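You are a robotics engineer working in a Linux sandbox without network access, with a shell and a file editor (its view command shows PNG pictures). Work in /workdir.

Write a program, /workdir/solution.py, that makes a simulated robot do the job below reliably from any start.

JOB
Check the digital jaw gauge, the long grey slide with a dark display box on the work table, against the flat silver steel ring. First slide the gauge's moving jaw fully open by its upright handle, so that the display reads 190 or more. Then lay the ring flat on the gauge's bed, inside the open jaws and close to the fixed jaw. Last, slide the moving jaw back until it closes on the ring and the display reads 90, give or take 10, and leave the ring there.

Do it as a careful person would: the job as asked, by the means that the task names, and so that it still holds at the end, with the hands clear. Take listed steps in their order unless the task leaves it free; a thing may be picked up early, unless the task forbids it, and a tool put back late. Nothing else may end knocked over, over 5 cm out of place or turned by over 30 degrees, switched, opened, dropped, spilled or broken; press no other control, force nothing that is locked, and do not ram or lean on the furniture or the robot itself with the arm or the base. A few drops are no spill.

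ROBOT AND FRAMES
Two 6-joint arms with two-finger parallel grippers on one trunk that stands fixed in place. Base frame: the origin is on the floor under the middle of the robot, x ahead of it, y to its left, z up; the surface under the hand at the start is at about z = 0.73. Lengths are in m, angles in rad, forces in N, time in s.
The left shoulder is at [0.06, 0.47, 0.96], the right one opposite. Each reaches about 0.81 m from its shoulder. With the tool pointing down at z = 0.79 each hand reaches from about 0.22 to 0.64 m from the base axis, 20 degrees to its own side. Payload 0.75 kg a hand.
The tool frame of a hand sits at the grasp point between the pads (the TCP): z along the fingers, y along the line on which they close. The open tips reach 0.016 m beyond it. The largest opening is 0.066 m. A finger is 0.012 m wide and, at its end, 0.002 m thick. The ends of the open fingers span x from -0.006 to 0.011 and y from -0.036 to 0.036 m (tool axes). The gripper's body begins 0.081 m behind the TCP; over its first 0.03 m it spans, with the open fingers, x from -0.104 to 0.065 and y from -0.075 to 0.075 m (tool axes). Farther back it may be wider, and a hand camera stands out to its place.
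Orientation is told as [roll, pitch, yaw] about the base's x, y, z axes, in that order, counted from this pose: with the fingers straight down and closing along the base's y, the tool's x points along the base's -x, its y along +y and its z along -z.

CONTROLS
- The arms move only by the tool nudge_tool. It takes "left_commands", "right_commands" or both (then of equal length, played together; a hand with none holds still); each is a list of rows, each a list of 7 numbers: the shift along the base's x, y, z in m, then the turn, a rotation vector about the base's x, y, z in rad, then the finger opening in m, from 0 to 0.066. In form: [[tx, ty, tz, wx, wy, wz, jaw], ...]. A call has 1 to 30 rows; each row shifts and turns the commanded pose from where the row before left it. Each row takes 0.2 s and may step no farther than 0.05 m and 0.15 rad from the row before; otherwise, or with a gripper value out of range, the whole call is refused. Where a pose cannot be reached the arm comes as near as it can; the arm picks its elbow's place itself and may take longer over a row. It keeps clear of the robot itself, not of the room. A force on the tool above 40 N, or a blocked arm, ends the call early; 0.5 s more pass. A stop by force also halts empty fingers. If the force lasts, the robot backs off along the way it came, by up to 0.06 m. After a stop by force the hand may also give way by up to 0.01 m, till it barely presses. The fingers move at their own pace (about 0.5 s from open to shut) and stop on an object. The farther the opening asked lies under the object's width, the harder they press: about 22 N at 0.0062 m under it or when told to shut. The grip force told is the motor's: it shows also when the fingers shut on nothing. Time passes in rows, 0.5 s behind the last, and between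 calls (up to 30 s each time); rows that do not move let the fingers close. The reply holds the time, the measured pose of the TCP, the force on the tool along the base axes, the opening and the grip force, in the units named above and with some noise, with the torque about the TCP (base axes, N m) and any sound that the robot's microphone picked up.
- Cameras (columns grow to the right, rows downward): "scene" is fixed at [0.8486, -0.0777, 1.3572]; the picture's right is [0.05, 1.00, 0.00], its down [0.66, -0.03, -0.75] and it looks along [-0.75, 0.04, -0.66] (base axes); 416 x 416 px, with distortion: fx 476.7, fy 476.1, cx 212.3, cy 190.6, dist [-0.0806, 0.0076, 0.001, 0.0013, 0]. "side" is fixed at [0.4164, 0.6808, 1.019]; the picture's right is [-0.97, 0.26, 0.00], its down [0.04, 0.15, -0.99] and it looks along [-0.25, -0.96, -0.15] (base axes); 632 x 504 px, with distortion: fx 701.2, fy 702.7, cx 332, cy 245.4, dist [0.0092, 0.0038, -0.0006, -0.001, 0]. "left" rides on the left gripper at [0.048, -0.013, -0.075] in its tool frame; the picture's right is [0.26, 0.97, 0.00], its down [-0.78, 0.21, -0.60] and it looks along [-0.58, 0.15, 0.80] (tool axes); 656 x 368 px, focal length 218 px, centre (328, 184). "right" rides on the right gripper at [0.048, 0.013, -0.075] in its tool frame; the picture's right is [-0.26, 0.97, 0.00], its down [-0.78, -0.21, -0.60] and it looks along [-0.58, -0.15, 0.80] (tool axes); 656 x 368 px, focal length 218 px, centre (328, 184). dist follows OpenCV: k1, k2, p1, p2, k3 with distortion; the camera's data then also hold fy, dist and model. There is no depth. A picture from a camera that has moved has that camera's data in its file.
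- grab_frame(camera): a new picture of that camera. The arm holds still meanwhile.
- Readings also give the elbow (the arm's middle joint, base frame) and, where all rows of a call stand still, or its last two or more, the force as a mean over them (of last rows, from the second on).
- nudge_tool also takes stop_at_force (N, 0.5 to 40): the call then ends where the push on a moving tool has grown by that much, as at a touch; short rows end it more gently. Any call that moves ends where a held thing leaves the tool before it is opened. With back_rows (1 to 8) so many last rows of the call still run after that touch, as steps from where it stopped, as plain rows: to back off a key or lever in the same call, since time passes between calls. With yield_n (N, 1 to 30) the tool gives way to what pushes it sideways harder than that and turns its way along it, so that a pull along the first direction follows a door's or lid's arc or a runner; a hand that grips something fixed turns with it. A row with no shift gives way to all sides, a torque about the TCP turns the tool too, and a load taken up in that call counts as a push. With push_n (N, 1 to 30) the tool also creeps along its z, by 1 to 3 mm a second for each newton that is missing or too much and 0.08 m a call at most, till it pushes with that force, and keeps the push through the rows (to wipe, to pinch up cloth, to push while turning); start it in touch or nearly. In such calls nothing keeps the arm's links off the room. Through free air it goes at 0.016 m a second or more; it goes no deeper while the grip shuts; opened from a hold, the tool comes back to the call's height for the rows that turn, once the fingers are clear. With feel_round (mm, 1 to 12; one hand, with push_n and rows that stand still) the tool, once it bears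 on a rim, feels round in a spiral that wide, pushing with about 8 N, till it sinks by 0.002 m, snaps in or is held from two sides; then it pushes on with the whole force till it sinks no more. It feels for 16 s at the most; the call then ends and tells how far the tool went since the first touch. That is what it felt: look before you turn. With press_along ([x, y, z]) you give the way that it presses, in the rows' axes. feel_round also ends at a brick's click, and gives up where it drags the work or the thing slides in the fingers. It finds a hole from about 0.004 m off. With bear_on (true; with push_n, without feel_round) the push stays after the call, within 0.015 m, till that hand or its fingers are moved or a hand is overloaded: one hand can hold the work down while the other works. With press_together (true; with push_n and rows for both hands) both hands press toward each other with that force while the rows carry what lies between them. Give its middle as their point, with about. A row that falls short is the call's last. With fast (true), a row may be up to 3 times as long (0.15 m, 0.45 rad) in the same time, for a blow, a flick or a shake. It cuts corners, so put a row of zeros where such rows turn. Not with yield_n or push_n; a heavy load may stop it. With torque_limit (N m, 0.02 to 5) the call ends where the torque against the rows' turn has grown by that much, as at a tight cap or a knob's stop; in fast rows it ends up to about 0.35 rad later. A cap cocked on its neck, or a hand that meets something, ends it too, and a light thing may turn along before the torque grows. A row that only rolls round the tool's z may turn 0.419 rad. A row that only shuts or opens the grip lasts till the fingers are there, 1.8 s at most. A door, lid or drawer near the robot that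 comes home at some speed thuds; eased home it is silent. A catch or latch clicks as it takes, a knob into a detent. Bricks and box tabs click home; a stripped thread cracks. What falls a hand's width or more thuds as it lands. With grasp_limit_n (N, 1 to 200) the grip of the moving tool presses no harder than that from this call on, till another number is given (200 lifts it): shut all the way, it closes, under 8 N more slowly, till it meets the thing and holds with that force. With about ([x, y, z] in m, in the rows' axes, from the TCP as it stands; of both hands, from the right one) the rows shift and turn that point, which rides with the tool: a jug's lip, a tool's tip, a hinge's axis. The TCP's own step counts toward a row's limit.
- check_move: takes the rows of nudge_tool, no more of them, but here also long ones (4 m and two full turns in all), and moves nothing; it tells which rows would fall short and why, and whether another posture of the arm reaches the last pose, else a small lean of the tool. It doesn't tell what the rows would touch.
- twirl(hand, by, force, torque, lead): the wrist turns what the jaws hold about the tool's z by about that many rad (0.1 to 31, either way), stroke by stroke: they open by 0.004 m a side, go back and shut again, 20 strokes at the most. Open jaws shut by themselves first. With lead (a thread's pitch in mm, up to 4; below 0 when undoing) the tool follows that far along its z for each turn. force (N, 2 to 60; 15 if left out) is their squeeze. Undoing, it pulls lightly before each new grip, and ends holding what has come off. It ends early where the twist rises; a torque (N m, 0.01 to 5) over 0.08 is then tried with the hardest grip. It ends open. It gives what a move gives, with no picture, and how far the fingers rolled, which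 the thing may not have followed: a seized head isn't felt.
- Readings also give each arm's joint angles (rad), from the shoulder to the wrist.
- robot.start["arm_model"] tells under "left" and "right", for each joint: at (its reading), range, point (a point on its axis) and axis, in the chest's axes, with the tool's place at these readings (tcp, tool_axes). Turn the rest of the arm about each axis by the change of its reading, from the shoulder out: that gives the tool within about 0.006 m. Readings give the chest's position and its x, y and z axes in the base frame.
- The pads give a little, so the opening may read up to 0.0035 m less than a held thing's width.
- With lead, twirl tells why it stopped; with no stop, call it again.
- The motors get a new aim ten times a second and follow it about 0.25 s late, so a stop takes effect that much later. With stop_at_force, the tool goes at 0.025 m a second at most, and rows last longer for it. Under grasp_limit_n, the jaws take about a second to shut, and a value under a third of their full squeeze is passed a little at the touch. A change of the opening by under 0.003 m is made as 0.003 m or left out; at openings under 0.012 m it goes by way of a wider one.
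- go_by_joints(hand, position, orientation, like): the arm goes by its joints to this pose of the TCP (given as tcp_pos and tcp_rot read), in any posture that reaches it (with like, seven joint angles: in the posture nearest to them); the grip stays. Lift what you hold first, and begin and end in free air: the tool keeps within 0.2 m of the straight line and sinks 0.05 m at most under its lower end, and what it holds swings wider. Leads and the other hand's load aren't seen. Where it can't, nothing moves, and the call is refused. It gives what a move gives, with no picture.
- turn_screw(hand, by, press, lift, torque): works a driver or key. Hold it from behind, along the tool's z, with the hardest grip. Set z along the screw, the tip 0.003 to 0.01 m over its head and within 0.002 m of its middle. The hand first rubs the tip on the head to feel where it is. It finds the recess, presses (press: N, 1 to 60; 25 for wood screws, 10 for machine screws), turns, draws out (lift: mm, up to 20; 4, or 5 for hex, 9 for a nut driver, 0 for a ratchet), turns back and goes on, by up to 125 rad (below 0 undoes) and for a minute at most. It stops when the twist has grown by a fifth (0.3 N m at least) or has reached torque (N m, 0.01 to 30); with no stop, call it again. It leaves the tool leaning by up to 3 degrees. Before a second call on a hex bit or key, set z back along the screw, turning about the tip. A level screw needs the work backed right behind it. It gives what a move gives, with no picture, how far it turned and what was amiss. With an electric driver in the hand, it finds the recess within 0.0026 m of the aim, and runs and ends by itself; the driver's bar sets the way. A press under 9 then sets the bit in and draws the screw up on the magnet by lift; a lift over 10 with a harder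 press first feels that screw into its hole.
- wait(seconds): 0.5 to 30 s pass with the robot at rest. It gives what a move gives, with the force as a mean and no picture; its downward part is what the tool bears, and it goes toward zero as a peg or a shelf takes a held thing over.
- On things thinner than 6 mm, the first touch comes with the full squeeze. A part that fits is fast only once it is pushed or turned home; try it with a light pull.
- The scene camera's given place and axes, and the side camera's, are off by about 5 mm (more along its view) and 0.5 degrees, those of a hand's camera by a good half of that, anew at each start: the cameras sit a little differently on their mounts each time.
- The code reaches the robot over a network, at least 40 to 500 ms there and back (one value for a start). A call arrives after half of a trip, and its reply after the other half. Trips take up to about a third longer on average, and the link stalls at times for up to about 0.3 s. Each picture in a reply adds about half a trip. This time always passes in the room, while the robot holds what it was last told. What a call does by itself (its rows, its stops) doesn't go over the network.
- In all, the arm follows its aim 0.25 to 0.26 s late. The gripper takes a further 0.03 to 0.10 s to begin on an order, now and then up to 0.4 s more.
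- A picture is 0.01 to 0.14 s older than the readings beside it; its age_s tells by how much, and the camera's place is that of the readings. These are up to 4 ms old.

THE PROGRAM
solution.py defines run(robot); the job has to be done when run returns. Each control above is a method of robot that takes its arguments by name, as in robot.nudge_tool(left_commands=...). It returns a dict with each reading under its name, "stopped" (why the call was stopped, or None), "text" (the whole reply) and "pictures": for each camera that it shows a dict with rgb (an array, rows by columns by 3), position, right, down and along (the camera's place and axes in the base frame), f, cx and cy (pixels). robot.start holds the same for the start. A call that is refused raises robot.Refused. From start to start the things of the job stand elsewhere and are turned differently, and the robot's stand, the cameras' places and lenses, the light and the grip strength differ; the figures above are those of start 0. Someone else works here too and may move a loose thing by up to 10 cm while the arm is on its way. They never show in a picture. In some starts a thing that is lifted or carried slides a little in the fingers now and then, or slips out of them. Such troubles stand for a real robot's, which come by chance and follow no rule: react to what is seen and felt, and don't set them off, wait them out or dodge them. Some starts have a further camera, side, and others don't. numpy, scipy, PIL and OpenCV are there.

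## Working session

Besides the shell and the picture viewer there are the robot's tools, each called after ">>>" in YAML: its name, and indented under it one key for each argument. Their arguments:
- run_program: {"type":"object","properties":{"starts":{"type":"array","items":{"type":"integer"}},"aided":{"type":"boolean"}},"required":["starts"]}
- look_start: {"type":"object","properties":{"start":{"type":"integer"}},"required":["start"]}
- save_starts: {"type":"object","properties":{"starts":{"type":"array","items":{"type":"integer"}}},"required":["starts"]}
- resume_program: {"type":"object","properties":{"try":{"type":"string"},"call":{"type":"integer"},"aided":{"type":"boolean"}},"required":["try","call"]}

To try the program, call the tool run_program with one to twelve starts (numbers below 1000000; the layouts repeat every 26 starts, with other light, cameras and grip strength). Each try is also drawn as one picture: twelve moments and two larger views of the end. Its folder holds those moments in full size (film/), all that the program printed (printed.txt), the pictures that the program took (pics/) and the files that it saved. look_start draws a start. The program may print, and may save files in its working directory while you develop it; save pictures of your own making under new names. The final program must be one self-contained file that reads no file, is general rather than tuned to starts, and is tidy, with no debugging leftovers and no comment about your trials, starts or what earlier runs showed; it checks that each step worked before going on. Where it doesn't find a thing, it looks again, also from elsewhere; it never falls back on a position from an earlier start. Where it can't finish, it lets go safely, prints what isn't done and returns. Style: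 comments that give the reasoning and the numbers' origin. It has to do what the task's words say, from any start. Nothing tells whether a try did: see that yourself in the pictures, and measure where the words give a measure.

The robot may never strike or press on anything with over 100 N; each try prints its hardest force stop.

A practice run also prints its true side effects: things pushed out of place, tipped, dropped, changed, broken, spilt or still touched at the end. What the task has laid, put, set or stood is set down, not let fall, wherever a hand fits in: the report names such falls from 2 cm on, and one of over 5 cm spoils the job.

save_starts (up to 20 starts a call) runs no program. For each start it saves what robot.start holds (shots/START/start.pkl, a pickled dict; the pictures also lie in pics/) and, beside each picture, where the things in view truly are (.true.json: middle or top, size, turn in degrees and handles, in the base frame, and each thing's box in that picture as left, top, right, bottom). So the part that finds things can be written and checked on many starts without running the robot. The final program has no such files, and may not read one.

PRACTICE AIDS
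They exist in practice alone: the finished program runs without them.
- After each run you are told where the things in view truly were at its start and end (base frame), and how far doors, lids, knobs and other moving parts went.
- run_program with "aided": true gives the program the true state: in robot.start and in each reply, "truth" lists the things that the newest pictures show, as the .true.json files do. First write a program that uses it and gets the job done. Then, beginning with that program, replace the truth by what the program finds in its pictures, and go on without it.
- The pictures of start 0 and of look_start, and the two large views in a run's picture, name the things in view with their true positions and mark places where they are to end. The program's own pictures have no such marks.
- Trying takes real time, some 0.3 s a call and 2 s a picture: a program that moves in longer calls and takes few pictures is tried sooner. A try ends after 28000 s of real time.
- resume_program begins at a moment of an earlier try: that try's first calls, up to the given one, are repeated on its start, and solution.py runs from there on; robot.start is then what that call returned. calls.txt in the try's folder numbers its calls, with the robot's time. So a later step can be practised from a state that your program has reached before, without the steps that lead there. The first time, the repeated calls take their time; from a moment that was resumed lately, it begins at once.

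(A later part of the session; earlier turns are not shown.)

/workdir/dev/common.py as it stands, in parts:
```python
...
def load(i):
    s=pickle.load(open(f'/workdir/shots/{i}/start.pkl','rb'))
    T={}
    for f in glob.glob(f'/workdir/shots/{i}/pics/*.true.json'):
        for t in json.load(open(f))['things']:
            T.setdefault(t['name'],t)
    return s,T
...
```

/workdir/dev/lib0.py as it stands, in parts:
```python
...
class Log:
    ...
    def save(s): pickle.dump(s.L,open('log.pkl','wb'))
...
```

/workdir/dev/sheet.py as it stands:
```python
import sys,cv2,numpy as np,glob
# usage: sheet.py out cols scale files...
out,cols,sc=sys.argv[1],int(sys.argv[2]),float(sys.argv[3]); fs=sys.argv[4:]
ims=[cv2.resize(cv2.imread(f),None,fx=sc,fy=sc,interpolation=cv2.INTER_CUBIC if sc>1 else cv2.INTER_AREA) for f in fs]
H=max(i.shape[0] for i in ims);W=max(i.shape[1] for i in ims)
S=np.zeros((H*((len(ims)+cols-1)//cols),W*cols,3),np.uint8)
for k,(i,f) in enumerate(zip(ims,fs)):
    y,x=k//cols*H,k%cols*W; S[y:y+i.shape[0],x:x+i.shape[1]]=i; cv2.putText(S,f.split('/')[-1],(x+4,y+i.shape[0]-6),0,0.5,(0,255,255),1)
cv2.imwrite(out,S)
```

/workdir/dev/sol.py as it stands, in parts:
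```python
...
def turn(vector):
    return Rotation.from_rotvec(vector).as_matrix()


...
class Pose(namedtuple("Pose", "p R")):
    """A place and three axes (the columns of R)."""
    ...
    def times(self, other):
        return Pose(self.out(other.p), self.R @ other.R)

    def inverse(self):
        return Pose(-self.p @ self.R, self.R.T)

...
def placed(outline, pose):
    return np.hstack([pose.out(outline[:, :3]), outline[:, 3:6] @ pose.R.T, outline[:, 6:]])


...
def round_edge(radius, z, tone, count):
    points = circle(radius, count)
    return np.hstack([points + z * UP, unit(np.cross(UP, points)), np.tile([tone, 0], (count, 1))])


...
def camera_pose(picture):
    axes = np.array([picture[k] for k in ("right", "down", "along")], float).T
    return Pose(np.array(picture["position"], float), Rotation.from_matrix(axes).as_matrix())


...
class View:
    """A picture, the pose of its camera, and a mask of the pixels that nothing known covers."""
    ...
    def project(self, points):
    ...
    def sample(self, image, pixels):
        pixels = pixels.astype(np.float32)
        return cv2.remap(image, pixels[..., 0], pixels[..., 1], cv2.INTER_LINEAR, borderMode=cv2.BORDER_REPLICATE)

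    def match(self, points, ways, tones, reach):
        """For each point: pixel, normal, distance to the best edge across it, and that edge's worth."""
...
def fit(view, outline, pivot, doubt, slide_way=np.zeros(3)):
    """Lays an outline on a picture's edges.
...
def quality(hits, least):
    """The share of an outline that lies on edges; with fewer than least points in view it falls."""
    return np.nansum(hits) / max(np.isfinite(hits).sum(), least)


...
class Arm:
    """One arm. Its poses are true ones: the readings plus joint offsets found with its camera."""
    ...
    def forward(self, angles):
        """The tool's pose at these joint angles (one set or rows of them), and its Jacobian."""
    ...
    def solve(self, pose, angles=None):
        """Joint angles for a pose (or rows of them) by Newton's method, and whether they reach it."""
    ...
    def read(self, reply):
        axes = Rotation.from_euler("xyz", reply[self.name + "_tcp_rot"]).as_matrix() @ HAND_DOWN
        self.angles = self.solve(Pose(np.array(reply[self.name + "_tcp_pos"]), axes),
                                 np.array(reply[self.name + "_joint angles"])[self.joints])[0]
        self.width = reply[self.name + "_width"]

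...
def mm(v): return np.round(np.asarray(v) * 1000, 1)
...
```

```bash
cd /workdir; cat > dev/t9.py <<'E'
import sys; sys.path.insert(0,'/workdir/dev')
from sol import *
L=pickle.load(open(f'runs/{sys.argv[1]}/log.pkl','rb'))
class R: pass
rb=R(); rb.start=L[0][2]
arms={n:Arm(rb,n) for n in('left','right')}
aim={n:a.aim for n,a in arms.items()}
for i,(n,kw,rep) in enumerate(L[1:],1):
    if n=='nudge_tool':
        h='left' if 'left_commands' in kw else 'right'; a=arms[h]; q0=a.solve(aim[h],a.angles)[0]; m0=a.angles
        for r in kw[h+'_commands']:
            prev=aim[h]
            aim[h]=Pose(aim[h].p+r[:3],turn(r[3:6])@aim[h].R)
            if np.abs(r[:6]).max()>0: last=(prev,aim[h])
        for b in arms.values(): b.read(rep)
        qa=a.solve(aim[h],a.angles)[0]; v=a.solve(last[1],a.angles)[0]-a.solve(last[0],a.angles)[0]
        print(i,h[0],len(kw[h+'_commands']),'q',a.angles.round(2),'v',mm(v).astype(int),'moved',mm(a.angles-m0).astype(int),'lag',mm(qa-a.angles).astype(int))
        if rep['stopped']:
            for k,b in arms.items(): aim[k]=b.forward(b.angles)[0]
    elif n=='grab_frame' and kw['camera'] in arms:
        a=arms[kw['camera']]; q=a.solve(camera_pose(rep['pictures'][a.name]).times(a.given_mount.inverse()),a.angles)[0]
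        print('       then',mm(q-a.angles).astype(int))
E
python3 dev/t9.py 006_start0 | head -120; python3 dev/sheet.py dev/a.png 2 1.2 runs/006_start0/pics/072_right.png runs/006_start0/pics/076_right.png runs/006_start0/pics/099_right.png runs/006_start0/pics/023_right.png
```

```text
1 l 13 q [-0.01 -0.4   1.97  0.02  1.56 -0.01] v [-119  -15    3   10   11 -119] moved [-912 -701  658   18   17 -914] lag [  3 -17  23 -16 -12   4]
2 r 11 q [-0.   -0.4   1.96  0.01  1.57  0.  ] v [-100  -44   11    5   31  -99] moved [-619 -684  492   15  170 -616] lag [ -2 -17  26  -9 -15  -5]
4 r 15 q [ 0.82  0.46  1.42 -0.15  1.04  0.52] v [ 25  80 -92 -11  -2   4] moved [ 825  860 -547 -163 -527  523] lag [ 9  3 -8 -7  0 13]
5 r 2 q [ 0.83  0.45  1.42 -0.14  1.06  0.54] v [  5 -44   1  17  26  10] moved [ 9 -4  0  9 14 14] lag [  5 -35  -6   0  11   9]
6 r 2 q [ 0.83  0.43  1.43 -0.13  1.06  0.53] v [-15 -18  22   2   4 -20] moved [ -8 -22  16   5   2 -12] lag [ -1 -30   0  -1  14   1]
       then [ 0 -1  1  0  0  0]
8 r 6 q [ 0.84  0.56  1.42 -0.21  0.94  0.44] v [  2  29  -7 -15 -21 -14] moved [  14  130  -10  -72 -120  -83] lag [  6  19 -27 -11  13   6]
       then [0 0 0 0 0 0]
10 r 9 q [ 0.83  0.67  1.39 -0.22  0.87  0.45] v [-1 13 -5  0 -7  0] moved [-14 105 -34  -9 -66   7] lag [  0  20 -28  -7  12  10]
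       then [ 0  0  1 -1  0  2]
12 r 2 q [ 0.82  0.67  1.38 -0.21  0.88  0.45] v [-1 13 -5  0 -7  0] moved [-1  3 -7  4  7 -2] lag [  1  16 -21 -12   5  13]
       then [ 0 -1  2 -1 -2  3]
14 r 7 q [ 0.9   0.77  1.19 -0.23  0.98  0.53] v [ 13  18 -35  -1  18  11] moved [  80   99 -187  -15  101   77] lag [ 11  19 -27  -6  15  15]
       then [ 0 -1  2  0 -2  0]
16 r 7 q [ 0.98  0.9   0.96 -0.24  1.1   0.59] v [ 11  25 -48   0  25   8] moved [  72  124 -237  -15  120   60] lag [  8  26 -42   2  27   8]
       then [ 0 -1  4  0 -4  0]
18 r 5 q [ 1.01  0.99  0.77 -0.25  1.19  0.61] v [ 10  30 -60   0  30   4] moved [  36   94 -182   -3   92   20] lag [ 11  32 -53  -3  31  13]
       then [ 0 -1  4 -2 -3  2]
20 r 2 q [ 1.02  1.    0.77 -0.25  1.2   0.62] v [ 10  30 -60   0  30   4] moved [10  6 -4 -3  4 10] lag [  1  26 -48   0  26   2]
21 r 8 q [ 1.04  0.92  0.81 -0.24  1.26  0.62] v [  1 -10   2   0   8   0] moved [ 12 -81  42   7  57   7] lag [  6 -31 -16  -3  17   4]
22 r 4 q [ 1.06  0.79  0.78 -0.24  1.4   0.63] v [  8 -31 -22   1  54  -2] moved [  27 -120  -26    5  147    3] lag [  2 -21 -34   0  18   0]
23 r 18 q [ 0.01 -0.36  1.89 -0.03  1.61 -0.12] v [-119  -13  -12    2   40  -99] moved [-1053 -1157  1103   202   210  -745] lag [  0 -18  16 -12 -15   0]
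25 l 17 q [ 1.01  0.67  1.06 -0.25  1.28  1.05] v [  24  107 -157  -15   47   17] moved [1017 1076 -913 -273 -285 1059] lag [  4  19 -33  -2  22   9]
26 l 2 q [ 1.    0.67  1.04 -0.23  1.31  1.05] v [ -8 -44 -20  25  20  -8] moved [ -5  -2 -24  18  26  -3] lag [  1 -22 -29   4  15   5]
       then [ 0 -1 -1  0  0  0]
28 l 6 q [ 0.99  0.71  1.17 -0.24  1.12  1.1 ] v [ -4  13  22 -11 -43  13] moved [ -17   45  134   -8 -190   56] lag [  1  15 -12   0  11   8]
29 l 2 q [ 0.99  0.7   1.15 -0.23  1.13  1.1 ] v [  0 -41 -42  10  16  -5] moved [  0  -7 -25   7  13   1] lag [  1 -19 -28   4  14   1]
       then [ 0 -2  2  1  0  1]
31 l 2 q [ 0.98  0.71  1.14 -0.23  1.13  1.09] v [ -5  45 -10   6  -1 -15] moved [ -1   5  -3   6  -1 -11] lag [ -2  20 -36   4  14  -3]
32 l 2 q [ 0.98  0.72  1.13 -0.23  1.13  1.09] v [-4  5 -7  0  0 -4] moved [ -5   6 -10   0   0  -6] lag [ -1  19 -33   4  14  -1]
       then [ 0  0 -1  1  1  0]
34 l 9 q [ 0.96  0.79  1.15 -0.24  1.04  1.1 ] v [-2 10  0  0 -9  0] moved [-14  72  20 -10 -95   9] lag [ -4  24 -28   3  18  -1]
35 l 2 q [ 0.96  0.8   1.14 -0.23  1.05  1.09] v [ -2   5 -27   9  17 -10] moved [ -2   8 -14   7  15  -8] lag [ -4  21 -41   6  20  -3]
36 l 2 q [ 0.96  0.8   1.13 -0.23  1.04  1.09] v [  0 -43  -1  -7 -11   5] moved [-2  0 -5  0 -6  1] lag [ -2 -21 -37  -1  16   0]
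       then [0 0 1 0 0 1]
38 l 2 q [ 0.96  0.8   1.13 -0.23  1.04  1.09] v [  0 -43  -1  -7 -11   5] moved [ 0  0  0 -3 -4  1] lag [ -2 -21 -37   2  21   0]
       then [0 0 0 1 0 0]
40 l 7 q [ 0.92  0.63  1.45 -0.25  0.88  1.09] v [ -7 -25  47  -2 -23   0] moved [ -42 -166  317  -16 -157    0] lag [  0 -26 -18   0  16   3]
       then [0 0 0 0 1 0]
42 l 4 q [ 0.91  0.59  1.52 -0.25  0.84  1.09] v [ -4 -15  27  -1 -13  -1] moved [-12 -37  69  -1 -43  -5] lag [ -4 -30  -9  -4  19  -1]
       then [0 0 0 0 0 1]
44 l 3 q [ 0.9   0.58  1.54 -0.25  0.81  1.08] v [ -4 -11  21  -1 -10  -1] moved [ -2  -9  20   0 -29  -2] lag [ -7 -35  -1  -4  25  -2]
       then [ 0  0  1  0 -1  3]
46 l 2 q [ 0.9   0.58  1.55 -0.25  0.81  1.08] v [ -4 -11  21  -1 -10  -1] moved [-2 -5  7 -1  1  0] lag [ -5 -29  -8  -3  23  -3]
47 l 8 q [ 0.92  0.5   1.53 -0.24  0.91  1.08] v [  2 -11   0   1  12  -1] moved [ 19 -76 -20  11  97  -2] lag [ -3 -29   1   6   6  -8]
48 l 4 q [ 0.95  0.41  1.46 -0.22  1.06  1.08] v [  8 -33 -13   4  47  -3] moved [ 30 -91 -68  13 152   0] lag [ -4 -37   3   7   7 -12]
49 l 2 q [ 0.95  0.39  1.47 -0.22  1.05  1.07] v [ -7 -15  31   0 -22  -9] moved [ -2 -15   9   1  -8  -8] lag [ -9 -37  25   7  -6 -13]
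50 l 2 q [ 0.95  0.39  1.49 -0.22  1.04  1.06] v [-2  0 20  0 -7  0] moved [ -3  -3  22   4  -9 -10] lag [ -8 -35  23   2  -4  -2]
51 l 15 q [-0.   -0.43  2.02  0.03  1.51  0.04] v [-109  -13  -16   -9   50 -109] moved [ -948  -819   531   243   464 -1021] lag [ -6 -21  15 -24  -6 -10]
53 r 30 q [ 0.91  0.27  1.56  0.17  1.33 -1.51] v [ 14  39 -41   8  13 -60] moved [  900   637  -316   201  -293 -1387] lag [  7   3 -10  -7  -1   4]
54 r 11 q [ 1.05  0.78  0.87  0.2   1.66 -2.06] v [  13   63 -100    0   52  -50] moved [ 137  507 -689   33  338 -547] lag [  5 -12   9  -7 -17  -3]
55 r 2 q [ 1.04  0.77  0.92  0.21  1.64 -2.07] v [ -4 -51  55  14 -28 -13] moved [ -1  -6  42  12 -19 -14] lag [  2 -58  23  -5 -26  -2]
56 r 2 q [ 1.04  0.75  0.93  0.22  1.62 -2.07] v [  0 -20  20   2 -20   0] moved [  0 -19  19   3 -20   0] lag [  2 -58  24  -6 -27  -2]
57 r 2 q [ 1.04  0.72  0.96  0.22  1.6  -2.07] v [  0 -20  14   0 -17   0] moved [  0 -27  25   1 -24  -1] lag [  2 -51  13  -8 -19   0]
       then [ 0  1 -3  2  2 -1]
59 r 8 q [ 1.09  0.78  1.17  0.21  1.33 -2.09] v [  6  12  21  10 -35  -1] moved [  49   54  211   -5 -268  -21] lag [  2  -6  11  -2 -20  -1]
60 r 2 q [ 1.09  0.78  1.13  0.22  1.35 -2.1 ] v [ -5   5 -62   8  31  -2] moved [ -3   3 -46  11  19  -3] lag [ 0 -4 -3 -4 -9  0]
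61 r 2 q [ 1.09  0.78  1.16  0.21  1.33 -2.1 ] v [  4   0  46 -11 -27   0] moved [  0   2  34 -10 -22   0] lag [  4  -6   7  -6 -14   0]
       then [ 0 -1  2  3 -1  0]
63 r 8 q [ 1.07  0.74  1.07  0.21  1.45 -2.08] v [ -2  -3 -12   0  16   1] moved [-21 -41 -94  -2 117  13] lag [  3 -51   6  -9 -17   7]
64 r 3 q [ 1.04  0.74  0.86  0.21  1.63 -2.06] v [-12  -2 -79  -1  82   7] moved [ -27   -2 -206    0  186   28] lag [  3 -66  41 -10 -32  -2]
65 r 2 q [ 1.04  0.71  0.91  0.21  1.6  -2.07] v [  6 -19  43  -6 -28 -23] moved [  3 -22  46  -6 -29 -17] lag [  6 -63  37 -10 -31  -8]
66 r 2 q [ 1.04  0.72  0.94  0.2   1.59 -2.07] v [-1 57 23  0 -3 11] moved [ 0  3 34 -2 -8  0] lag [  5  -9  26  -7 -26   3]
67 r 30 q [ 0.45 -0.37  2.05 -0.01  1.36 -0.44] v [-36 -14   2  -4  17  38] moved [ -589 -1084  1109  -214  -232  1633] lag [  0 -18   3  -3   9  10]
68 r 11 q [ 0.02 -0.38  1.95 -0.03  1.55 -0.13] v [-47  31 -13   0  16  27] moved [-435  -13 -103  -19  185  315] lag [-9  5  1  0 -4 -2]
70 r 30 q [ 0.91  0.24  1.6   0.18  1.29 -1.53] v [ 15  38 -42   7  14 -59] moved [  886   619  -349   211  -255 -1404] lag [  7   0   0 -11 -10   5]
71 r 10 q [ 1.05  0.73  0.92  0.2   1.62 -2.06] v [  26  119 -187   -1   99 -100] moved [ 144  495 -680   22  330 -531] lag [  0 -10   6  -8 -11  -8]
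       then [ 0  0 -1  1  1 -1]
73 r 8 q [ 1.09  0.76  1.2   0.21  1.31 -2.1 ] v [  5  11  25   3 -38  -3] moved [  35   30  284    9 -314  -34] lag [  4  -2  10  -2 -19  -6]
74 r 2 q [ 1.09  0.79  1.16  0.22  1.34 -2.1 ] v [  5  16 -45   8  28   0] moved [  2  21 -41   8  27  -9] lag [  7  -8   6  -1 -18   2]
75 r 2 q [ 1.09  0.77  1.16  0.22  1.32 -2.09] v [  2 -60  -6   0  -7  24] moved [  4 -16   0   3 -13  16] lag [  5 -52   0  -4 -12  10]
76 r 2 q [ 1.09  0.78  1.16  0.21  1.33 -2.1 ] v [ -4  55  -2 -19  18 -16] moved [  0   8  -4 -15  12  -7] lag [ 1 -6  1 -7 -7  1]
       then [ 0  0 -2  3  2 -1]
78 r 5 q [ 1.12  0.83  1.25  0.22  1.21 -2.1 ] v [  7  16  13   3 -29   0] moved [  29   47   97   15 -127    0] lag [  4   2   0  -1 -10   1]
79 r 2 q [ 1.12  0.84  1.24  0.23  1.22 -2.1 ] v [ -4  12 -31   3  13  -1] moved [  0  12 -18   9   8  -4] lag [  0   2 -14  -6  -5   4]
80 r 2 q [ 1.12  0.84  1.21  0.22  1.22 -2.09] v [  0   0 -17 -13  -8  11] moved [  0   2 -21 -15   1  11] lag [  0   0 -10  -5 -15   4]
       then [ 0  0  0  3  0 -2]
82 r 8 q [ 1.1   0.79  1.15  0.21  1.33 -2.08] v [-2 -6 -8 -1 14  1] moved [-19 -48 -59  -7 109   5] lag [  0 -46   0  -5 -15   4]
83 r 5 q [ 1.05  0.76  0.85  0.2   1.66 -2.06] v [-11   1 -88  -1  87   8] moved [ -52  -32 -300   -8  330   27] lag [  3 -59  21  -9 -18   2]
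84 r 30 q [ 0.46 -0.36  2.04 -0.01  1.36 -0.43] v [-36 -15   3  -5  17  39] moved [ -587 -1118  1189  -208  -293  1622] lag [ -4 -15   0  -4   8   2]
85 r 11 q [ 0.01 -0.39  1.96 -0.03  1.55 -0.13] v [-47  27 -13  -1  15  26] moved [-449  -25  -86  -25  184  302] lag [ 0  8  0  0 -6  2]
87 r 30 q [ 0.97  0.22  1.62  0.11  1.28 -1.43] v [ 16  36 -40   5  10 -58] moved [  959   605  -339   139  -265 -1302] lag [  7   5 -11  -7   0   2]
88 r 10 q [ 1.11  0.68  1.    0.13  1.55 -2.  ] v [  25  105 -161   -1   78 -110] moved [ 139  457 -622   19  271 -566] lag [  5  -6   6  -7 -15  -2]
       then [ 0  2 -4  1  3  0]
90 r 8 q [ 1.14  0.72  1.25  0.13  1.26 -2.02] v [  3  13  22   1 -36  -2] moved [  33   45  250    5 -295  -17] lag [-1  4 -6 -4 -7 -7]
91 r 2 q [ 1.14  0.74  1.23  0.14  1.28 -2.03] v [ -9  20 -31   5  27  -8] moved [ -5  19 -17   3  17 -13] lag [ -4   5 -20  -3   2  -2]
92 r 2 q [ 1.13  0.75  1.2   0.14  1.29 -2.02] v [  0   1 -21   1   6  20] moved [ -6  10 -33   4  15   7] lag [ 0 -3 -8 -6 -7 11]
93 r 2 q [ 1.13  0.71  1.23  0.13  1.27 -2.04] v [  9 -77  38 -21 -23 -16] moved [  1 -41  32 -16 -18 -15] lag [  9 -39  -3 -11 -12  10]
       then [ 0  0 -1  3  1  0]
95 r 2 q [ 1.14  0.74  1.21  0.13  1.28 -2.01] v [  9  63 -23  11  12  24] moved [ 10  25 -19   5   5  25] lag [ 8  0 -7 -5 -5  9]
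       then [ 0  0  0  3  2 -1]
97 r 5 q [ 1.16  0.8   1.27  0.14  1.16 -2.02] v [  4  19  10   0 -29  -1] moved [  17   65   58    6 -125   -8] lag [ 7  3 -1 -6 -7  5]
       then [ 0 -1  1  3  0 -2]
99 r 8 q [ 1.15  0.74  1.23  0.13  1.26 -2.02] v [-1 -7 -6 -1 14  0] moved [-16 -62 -42  -9 101   3] lag [  2 -41 -10  -7  -5  10]
100 r 5 q [ 1.11  0.66  1.01  0.11  1.55 -2.01] v [ -7  -9 -67  -1  76   4] moved [ -31  -79 -214  -13  289   12] lag [  0 -40  -8  -8  -5  10]
101 r 30 q [ 0.47 -0.35  2.02 -0.02  1.41 -0.41] v [-39 -15   3  -2  15  35] moved [ -643 -1006  1006  -131  -133  1595] lag [ -4 -14   4  -3  -2   3]
102 r 11 q [ 0.01 -0.37  1.96 -0.03  1.56 -0.12] v [-47  29 -13   0  13  26] moved [-457  -24  -59  -16  145  289] lag [-4 12 -5  1 -4  2]
104 r 30 q [ 0.98  0.23  1.62  0.1   1.29 -1.43] v [ 15  36 -40   5  10 -59] moved [  963   598  -341   132  -265 -1305] lag [  5   9 -14  -2   1   0]
105 r 11 q [ 1.11  0.68  1.    0.13  1.56 -2.  ] v [ 12  54 -85   0  41 -55] moved [ 133  453 -616   28  270 -571] lag [  5   0  -2  -4 -11  -6]
       then [ 0  1 -2  3  1  0]
107 r 8 q [ 1.13  0.73  1.21  0.14  1.29 -2.03] v [  4  12  22   1 -38  -3] moved [  21   51  209   11 -276  -35] lag [ 11   1  11  -5 -25   1]
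108 r 2 q [ 1.14  0.74  1.21  0.14  1.27 -2.02] v [  5   9 -16   1  -6  21] moved [  8   8  -1   0 -17  10] lag [  8   2  -3  -5 -14  11]
       then [0 0 1 2 0 0]
110 r 8 q [ 1.13  0.69  1.14  0.12  1.39 -2.02] v [ -1  -4 -10   0  15   0] moved [ -9 -51 -69 -16 117   7] lag [  0 -48   2 -10 -13   9]
111 r 3 q [ 1.12  0.65  1.01  0.11  1.55 -2.  ] v [ -7  -9 -65  -1  75   3] moved [  -9  -40 -127  -15  162   14] lag [ -1 -40  -2 -11 -13   2]
112 r 2 q [ 1.11  0.67  1.04  0.13  1.52 -2.01] v [ -6  70  31  28 -33 -14] moved [ -6  23  30  19 -34 -11] lag [ -1   6  -1  -2 -13   0]
113 r 2 q [ 1.11  0.67  1.01  0.12  1.54 -2.01] v [  0 -60 -31 -18  24   9] moved [  0  -5 -36  -7  29   6] lag [ -1 -48   4 -12 -18   2]
114 r 30 q [ 0.47 -0.35  2.03 -0.02  1.4  -0.42] v [-39 -15   3  -2  15  35] moved [ -648 -1019  1025  -140  -148  1581] lag [  0 -15   6  -3   0  12]
115 r 11 q [ 0.01 -0.37  1.97 -0.04  1.55 -0.13] v [-47  32 -13   0  13  26] moved [-459  -17  -64  -17  154  290] lag [ 0 11  0  2 -8  7]
117 r 30 q [ 0.97  0.22  1.63  0.11  1.28 -1.42] v [ 15  36 -40   5  10 -59] moved [  965   594  -333   148  -269 -1288] lag [  8   9 -12  -8  -2   0]
118 r 11 q [ 1.11  0.68  1.02  0.13  1.55 -1.99] v [ 12  55 -86   0  42 -55] moved [ 138  454 -612   22  265 -570] lag [ 5  1 -9 -4 -7 -4]
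119 r 2 q [ 1.1   0.63  1.03  0.14  1.53 -2.02] v [ -7 -85  14   6 -15 -19] moved [ -6 -45   8   6 -12 -28] lag [  3 -38  -3  -4 -10   4]
120 r 2 q [ 1.1   0.66  1.03  0.14  1.54 -2.  ] v [  0  68 -14   1  10  23] moved [-1 27 -3  3  3 20] lag [  5   2 -14  -5  -3   8]
       then [ 0  1 -4  2  4  0]
122 r 8 q [ 1.14  0.72  1.23  0.12  1.27 -2.02] v [  4  15  19   0 -35  -2] moved [  35   62  205  -18 -270  -22] lag [  5  11 -13  -8  -5   1]
123 r 2 q [ 1.14  0.74  1.21  0.14  1.28 -2.03] v [ -5  18 -32  21  16  -4] moved [  0  19 -20  20  10  -7] lag [  1   9 -24  -7   1   3]
       then [ 0  0 -1  2  2  0]
125 r 5 q [ 1.16  0.8   1.27  0.14  1.16 -2.03] v [  5  17  10  -1 -28   2] moved [  19   60   56   -3 -118    5] lag [  8  11 -15 -13  -4  14]
       then [0 0 2 1 0 0]
127 r 8 q [ 1.15  0.75  1.22  0.13  1.26 -2.02] v [-1 -7 -7 -1 14  0] moved [-11 -53 -48  -9 100   7] lag [  0 -38 -17  -9  -2  10]
```

View /workdir/dev/a.png

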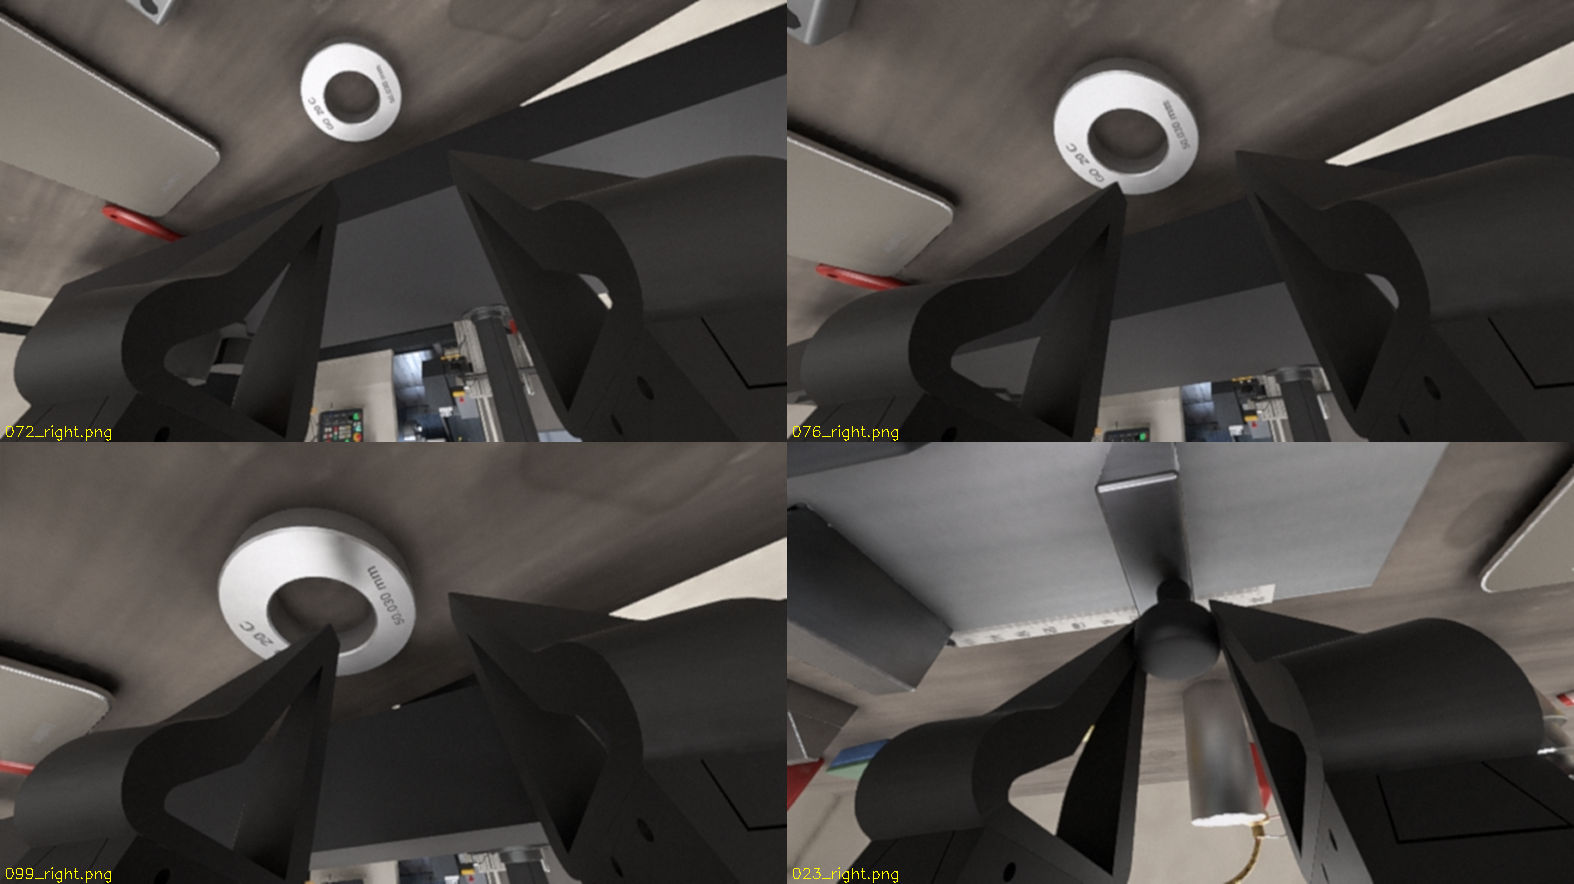

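```bash
cd /workdir; cat > dev/t10.py <<'E'
import sys; sys.path.insert(0,'/workdir/dev')
from sol import *
from scipy.optimize import least_squares
L=pickle.load(open(f'runs/{sys.argv[1]}/log.pkl','rb'))
class R: pass
rb=R(); rb.start=L[0][2]
arms={n:Arm(rb,n) for n in('left','right')}
aim={n:a.aim for n,a in arms.items()}
D=[];ep=0
for i,(n,kw,rep) in enumerate(L[1:],1):
    if n=='nudge_tool':
        h='left' if 'left_commands' in kw else 'right'; a=arms[h]; m0=a.angles
        for r in kw[h+'_commands']:
            prev=aim[h]
            aim[h]=Pose(aim[h].p+r[:3],turn(r[3:6])@aim[h].R)
            if np.abs(r[:6]).max()>0: last=(prev,aim[h])
        for b in arms.values(): b.read(rep)
        qa=a.solve(aim[h],a.angles)[0]; v=a.solve(last[1],a.angles)[0]-a.solve(last[0],a.angles)[0]
        ok=(v*(a.angles-m0)>0)&(np.abs(a.angles-m0)>0.006)&(np.abs(v)>0.004)
        if h=='right' and rep[h+'_finger_force']<5 and len(kw[h+'_commands'])<30 and not rep['stopped']:
            D.append((ep,a.angles,qa-a.angles,np.sign(v),ok,np.linalg.inv(a.forward(a.angles)[1]),v))
        if rep['stopped']:
            ep+=1
            for k,b in arms.items(): aim[k]=b.forward(b.angles)[0]
print(len(D))
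for name,use in (('joint per epoch',0),('cart per epoch + joint',1),('cart only',2),('cart + visc',3)):
    def res(x):
        c=x[:12].reshape(2,6); f=x[12:18]; g=x[18:24]; w=x[24:30]
        return np.concatenate([((lag-(c[e] if use==0 else Ji@c[e])-s*f-g*(use==1)-w*v*(use==3))*ok) for e,q,lag,s,ok,Ji,v in D]+[x*0.01])
    r=least_squares(res,np.zeros(30),loss='soft_l1',f_scale=0.004)
    e=r.fun[:-30].reshape(-1,6); ok=np.array([d[4] for d in D])
    print(name,'rms',mm(np.sqrt((e**2).sum(0)/ok.sum(0))));print(mm(r.x.reshape(-1,6)))
E
python3 dev/t10.py 006_start0
cat > dev/t11.py <<'E'
import sys; sys.path.insert(0,'/workdir/dev')
from sol import *
import sol, json
from PIL import Image
def load(path):
    p=json.load(open(path+'.json')); p['rgb']=np.array(Image.open(path+'.png').convert('RGB')); return p
out=[]
for path,c in (('runs/006_start0/pics/099_right',[0.234,0.041,.748]),('runs/006_start0/pics/076_right',[0.234,0.041,.748]),('runs/004_start12/pics/030_right',[0.311,-0.013,.748]),('runs/004_start12/pics/025_right',[0.311,-0.013,.748])):
    p=load(path); v=View(p,camera_pose(p)); ring=Pose(np.array(c),np.eye(3))
    o=np.vstack([round_edge(0.0435,0,1,72),round_edge(0.0257,0,-1,56)])
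    f=fit(v,placed(o,ring),ring.p,np.array([.01,.01,.01,.08,.08,0,0])); ring=f.motion.times(ring)
    o=np.vstack([round_edge(0.0435,0,1,72),round_edge(0.0257,0,-1,56)])
    # polar unwrapping in the plane of the top
    r=np.arange(0.018,0.056,0.0001); a=np.linspace(0,2*np.pi,720)
    P=np.stack([np.outer(r,np.cos(a)),np.outer(r,np.sin(a)),np.zeros((len(r),720))],-1)
    im=v.sample(v.rgb,v.project(ring.out(P))).copy()
    for rr in (0.025,0.026,0.043,0.044,0.045): im[int(round((rr-0.018)/0.0001)),::6]=(255,0,0)
    out.append(im)
    pix,n,miss,w=v.match(placed(o,ring)[:,:3],placed(o,ring)[:,3:6],o[:,6],4)
    print(path,quality(f.hits[:72],1),quality(f.hits[72:],1),np.median(miss[:72]),np.median(miss[72:]))
Image.fromarray(np.vstack([np.hstack(out[:2]),np.hstack(out[2:])])).save('dev/a.png')
E
python3 dev/t11.py
```

```text
72
joint per epoch rms [ 2.9  7.8 14.8  2.7  8.9  4.9]
[[  1.9  -2.1 -13.3  -6.6  12.    4.8]
 [  2.1 -21.    0.8  -6.7 -11.1   2.3]
 [  3.   22.9   6.6   2.4   2.7   4. ]
 [  0.    0.    0.    0.    0.    0. ]
 [  0.    0.    0.    0.    0.    0. ]]
cart per epoch + joint rms [3.  8.4 9.5 2.5 5.7 3.7]
[[ -8.3  -0.5  -9.5 -12.2  21.3 -53.8]
 [ -7.2  -1.9  -2.5 -22.8  -4.3 -51.3]
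 [  2.6  22.1   5.9   2.4   2.4   3.9]
 [-10.9 -13.3 -25.9   1.4  -3.5 -63.1]
 [  0.    0.    0.    0.    0.    0. ]]
cart only rms [ 3.8 11.3 16.7  3.3  8.2  4.4]
[[  0.6  -1.3   1.1 -10.2  -1.5  -3.6]
 [ -0.4   1.8   4.3  11.4 -16.3   1.4]
 [  1.6  21.    5.9   2.3   0.7   5. ]
 [  0.    0.    0.    0.    0.    0. ]
 [  0.    0.    0.    0.    0.    0. ]]
cart + visc rms [ 3.7 10.9 16.1  3.3  8.2  3.7]
[[   0.6   -0.7    1.6   -8.4   -2.1   -4.9]
 [  -0.2    2.1    4.4   12.   -16.5    0.9]
 [   1.5   27.5    8.     1.6    1.6    2.2]
 [  -0.     0.    -0.    -0.    -0.     0. ]
 [  12.1 -213.4  -58.8   41.3  -34.    93.2]]
runs/006_start0/pics/099_right 0.8120702988490789 0.055984262374384156 -0.09302934114521123 2.4044930835873255
runs/006_start0/pics/076_right 0.8824123026165778 0.19514326005145283 -0.2189516667333078 1.9381727393229298
runs/004_start12/pics/030_right 0.6882348221159977 0.31585263497025107 -0.16148963778657285 0.7773689815810378
runs/004_start12/pics/025_right 0.8167152242606954 0.20187244704358923 -0.1325495615490839 1.772994571043121
```

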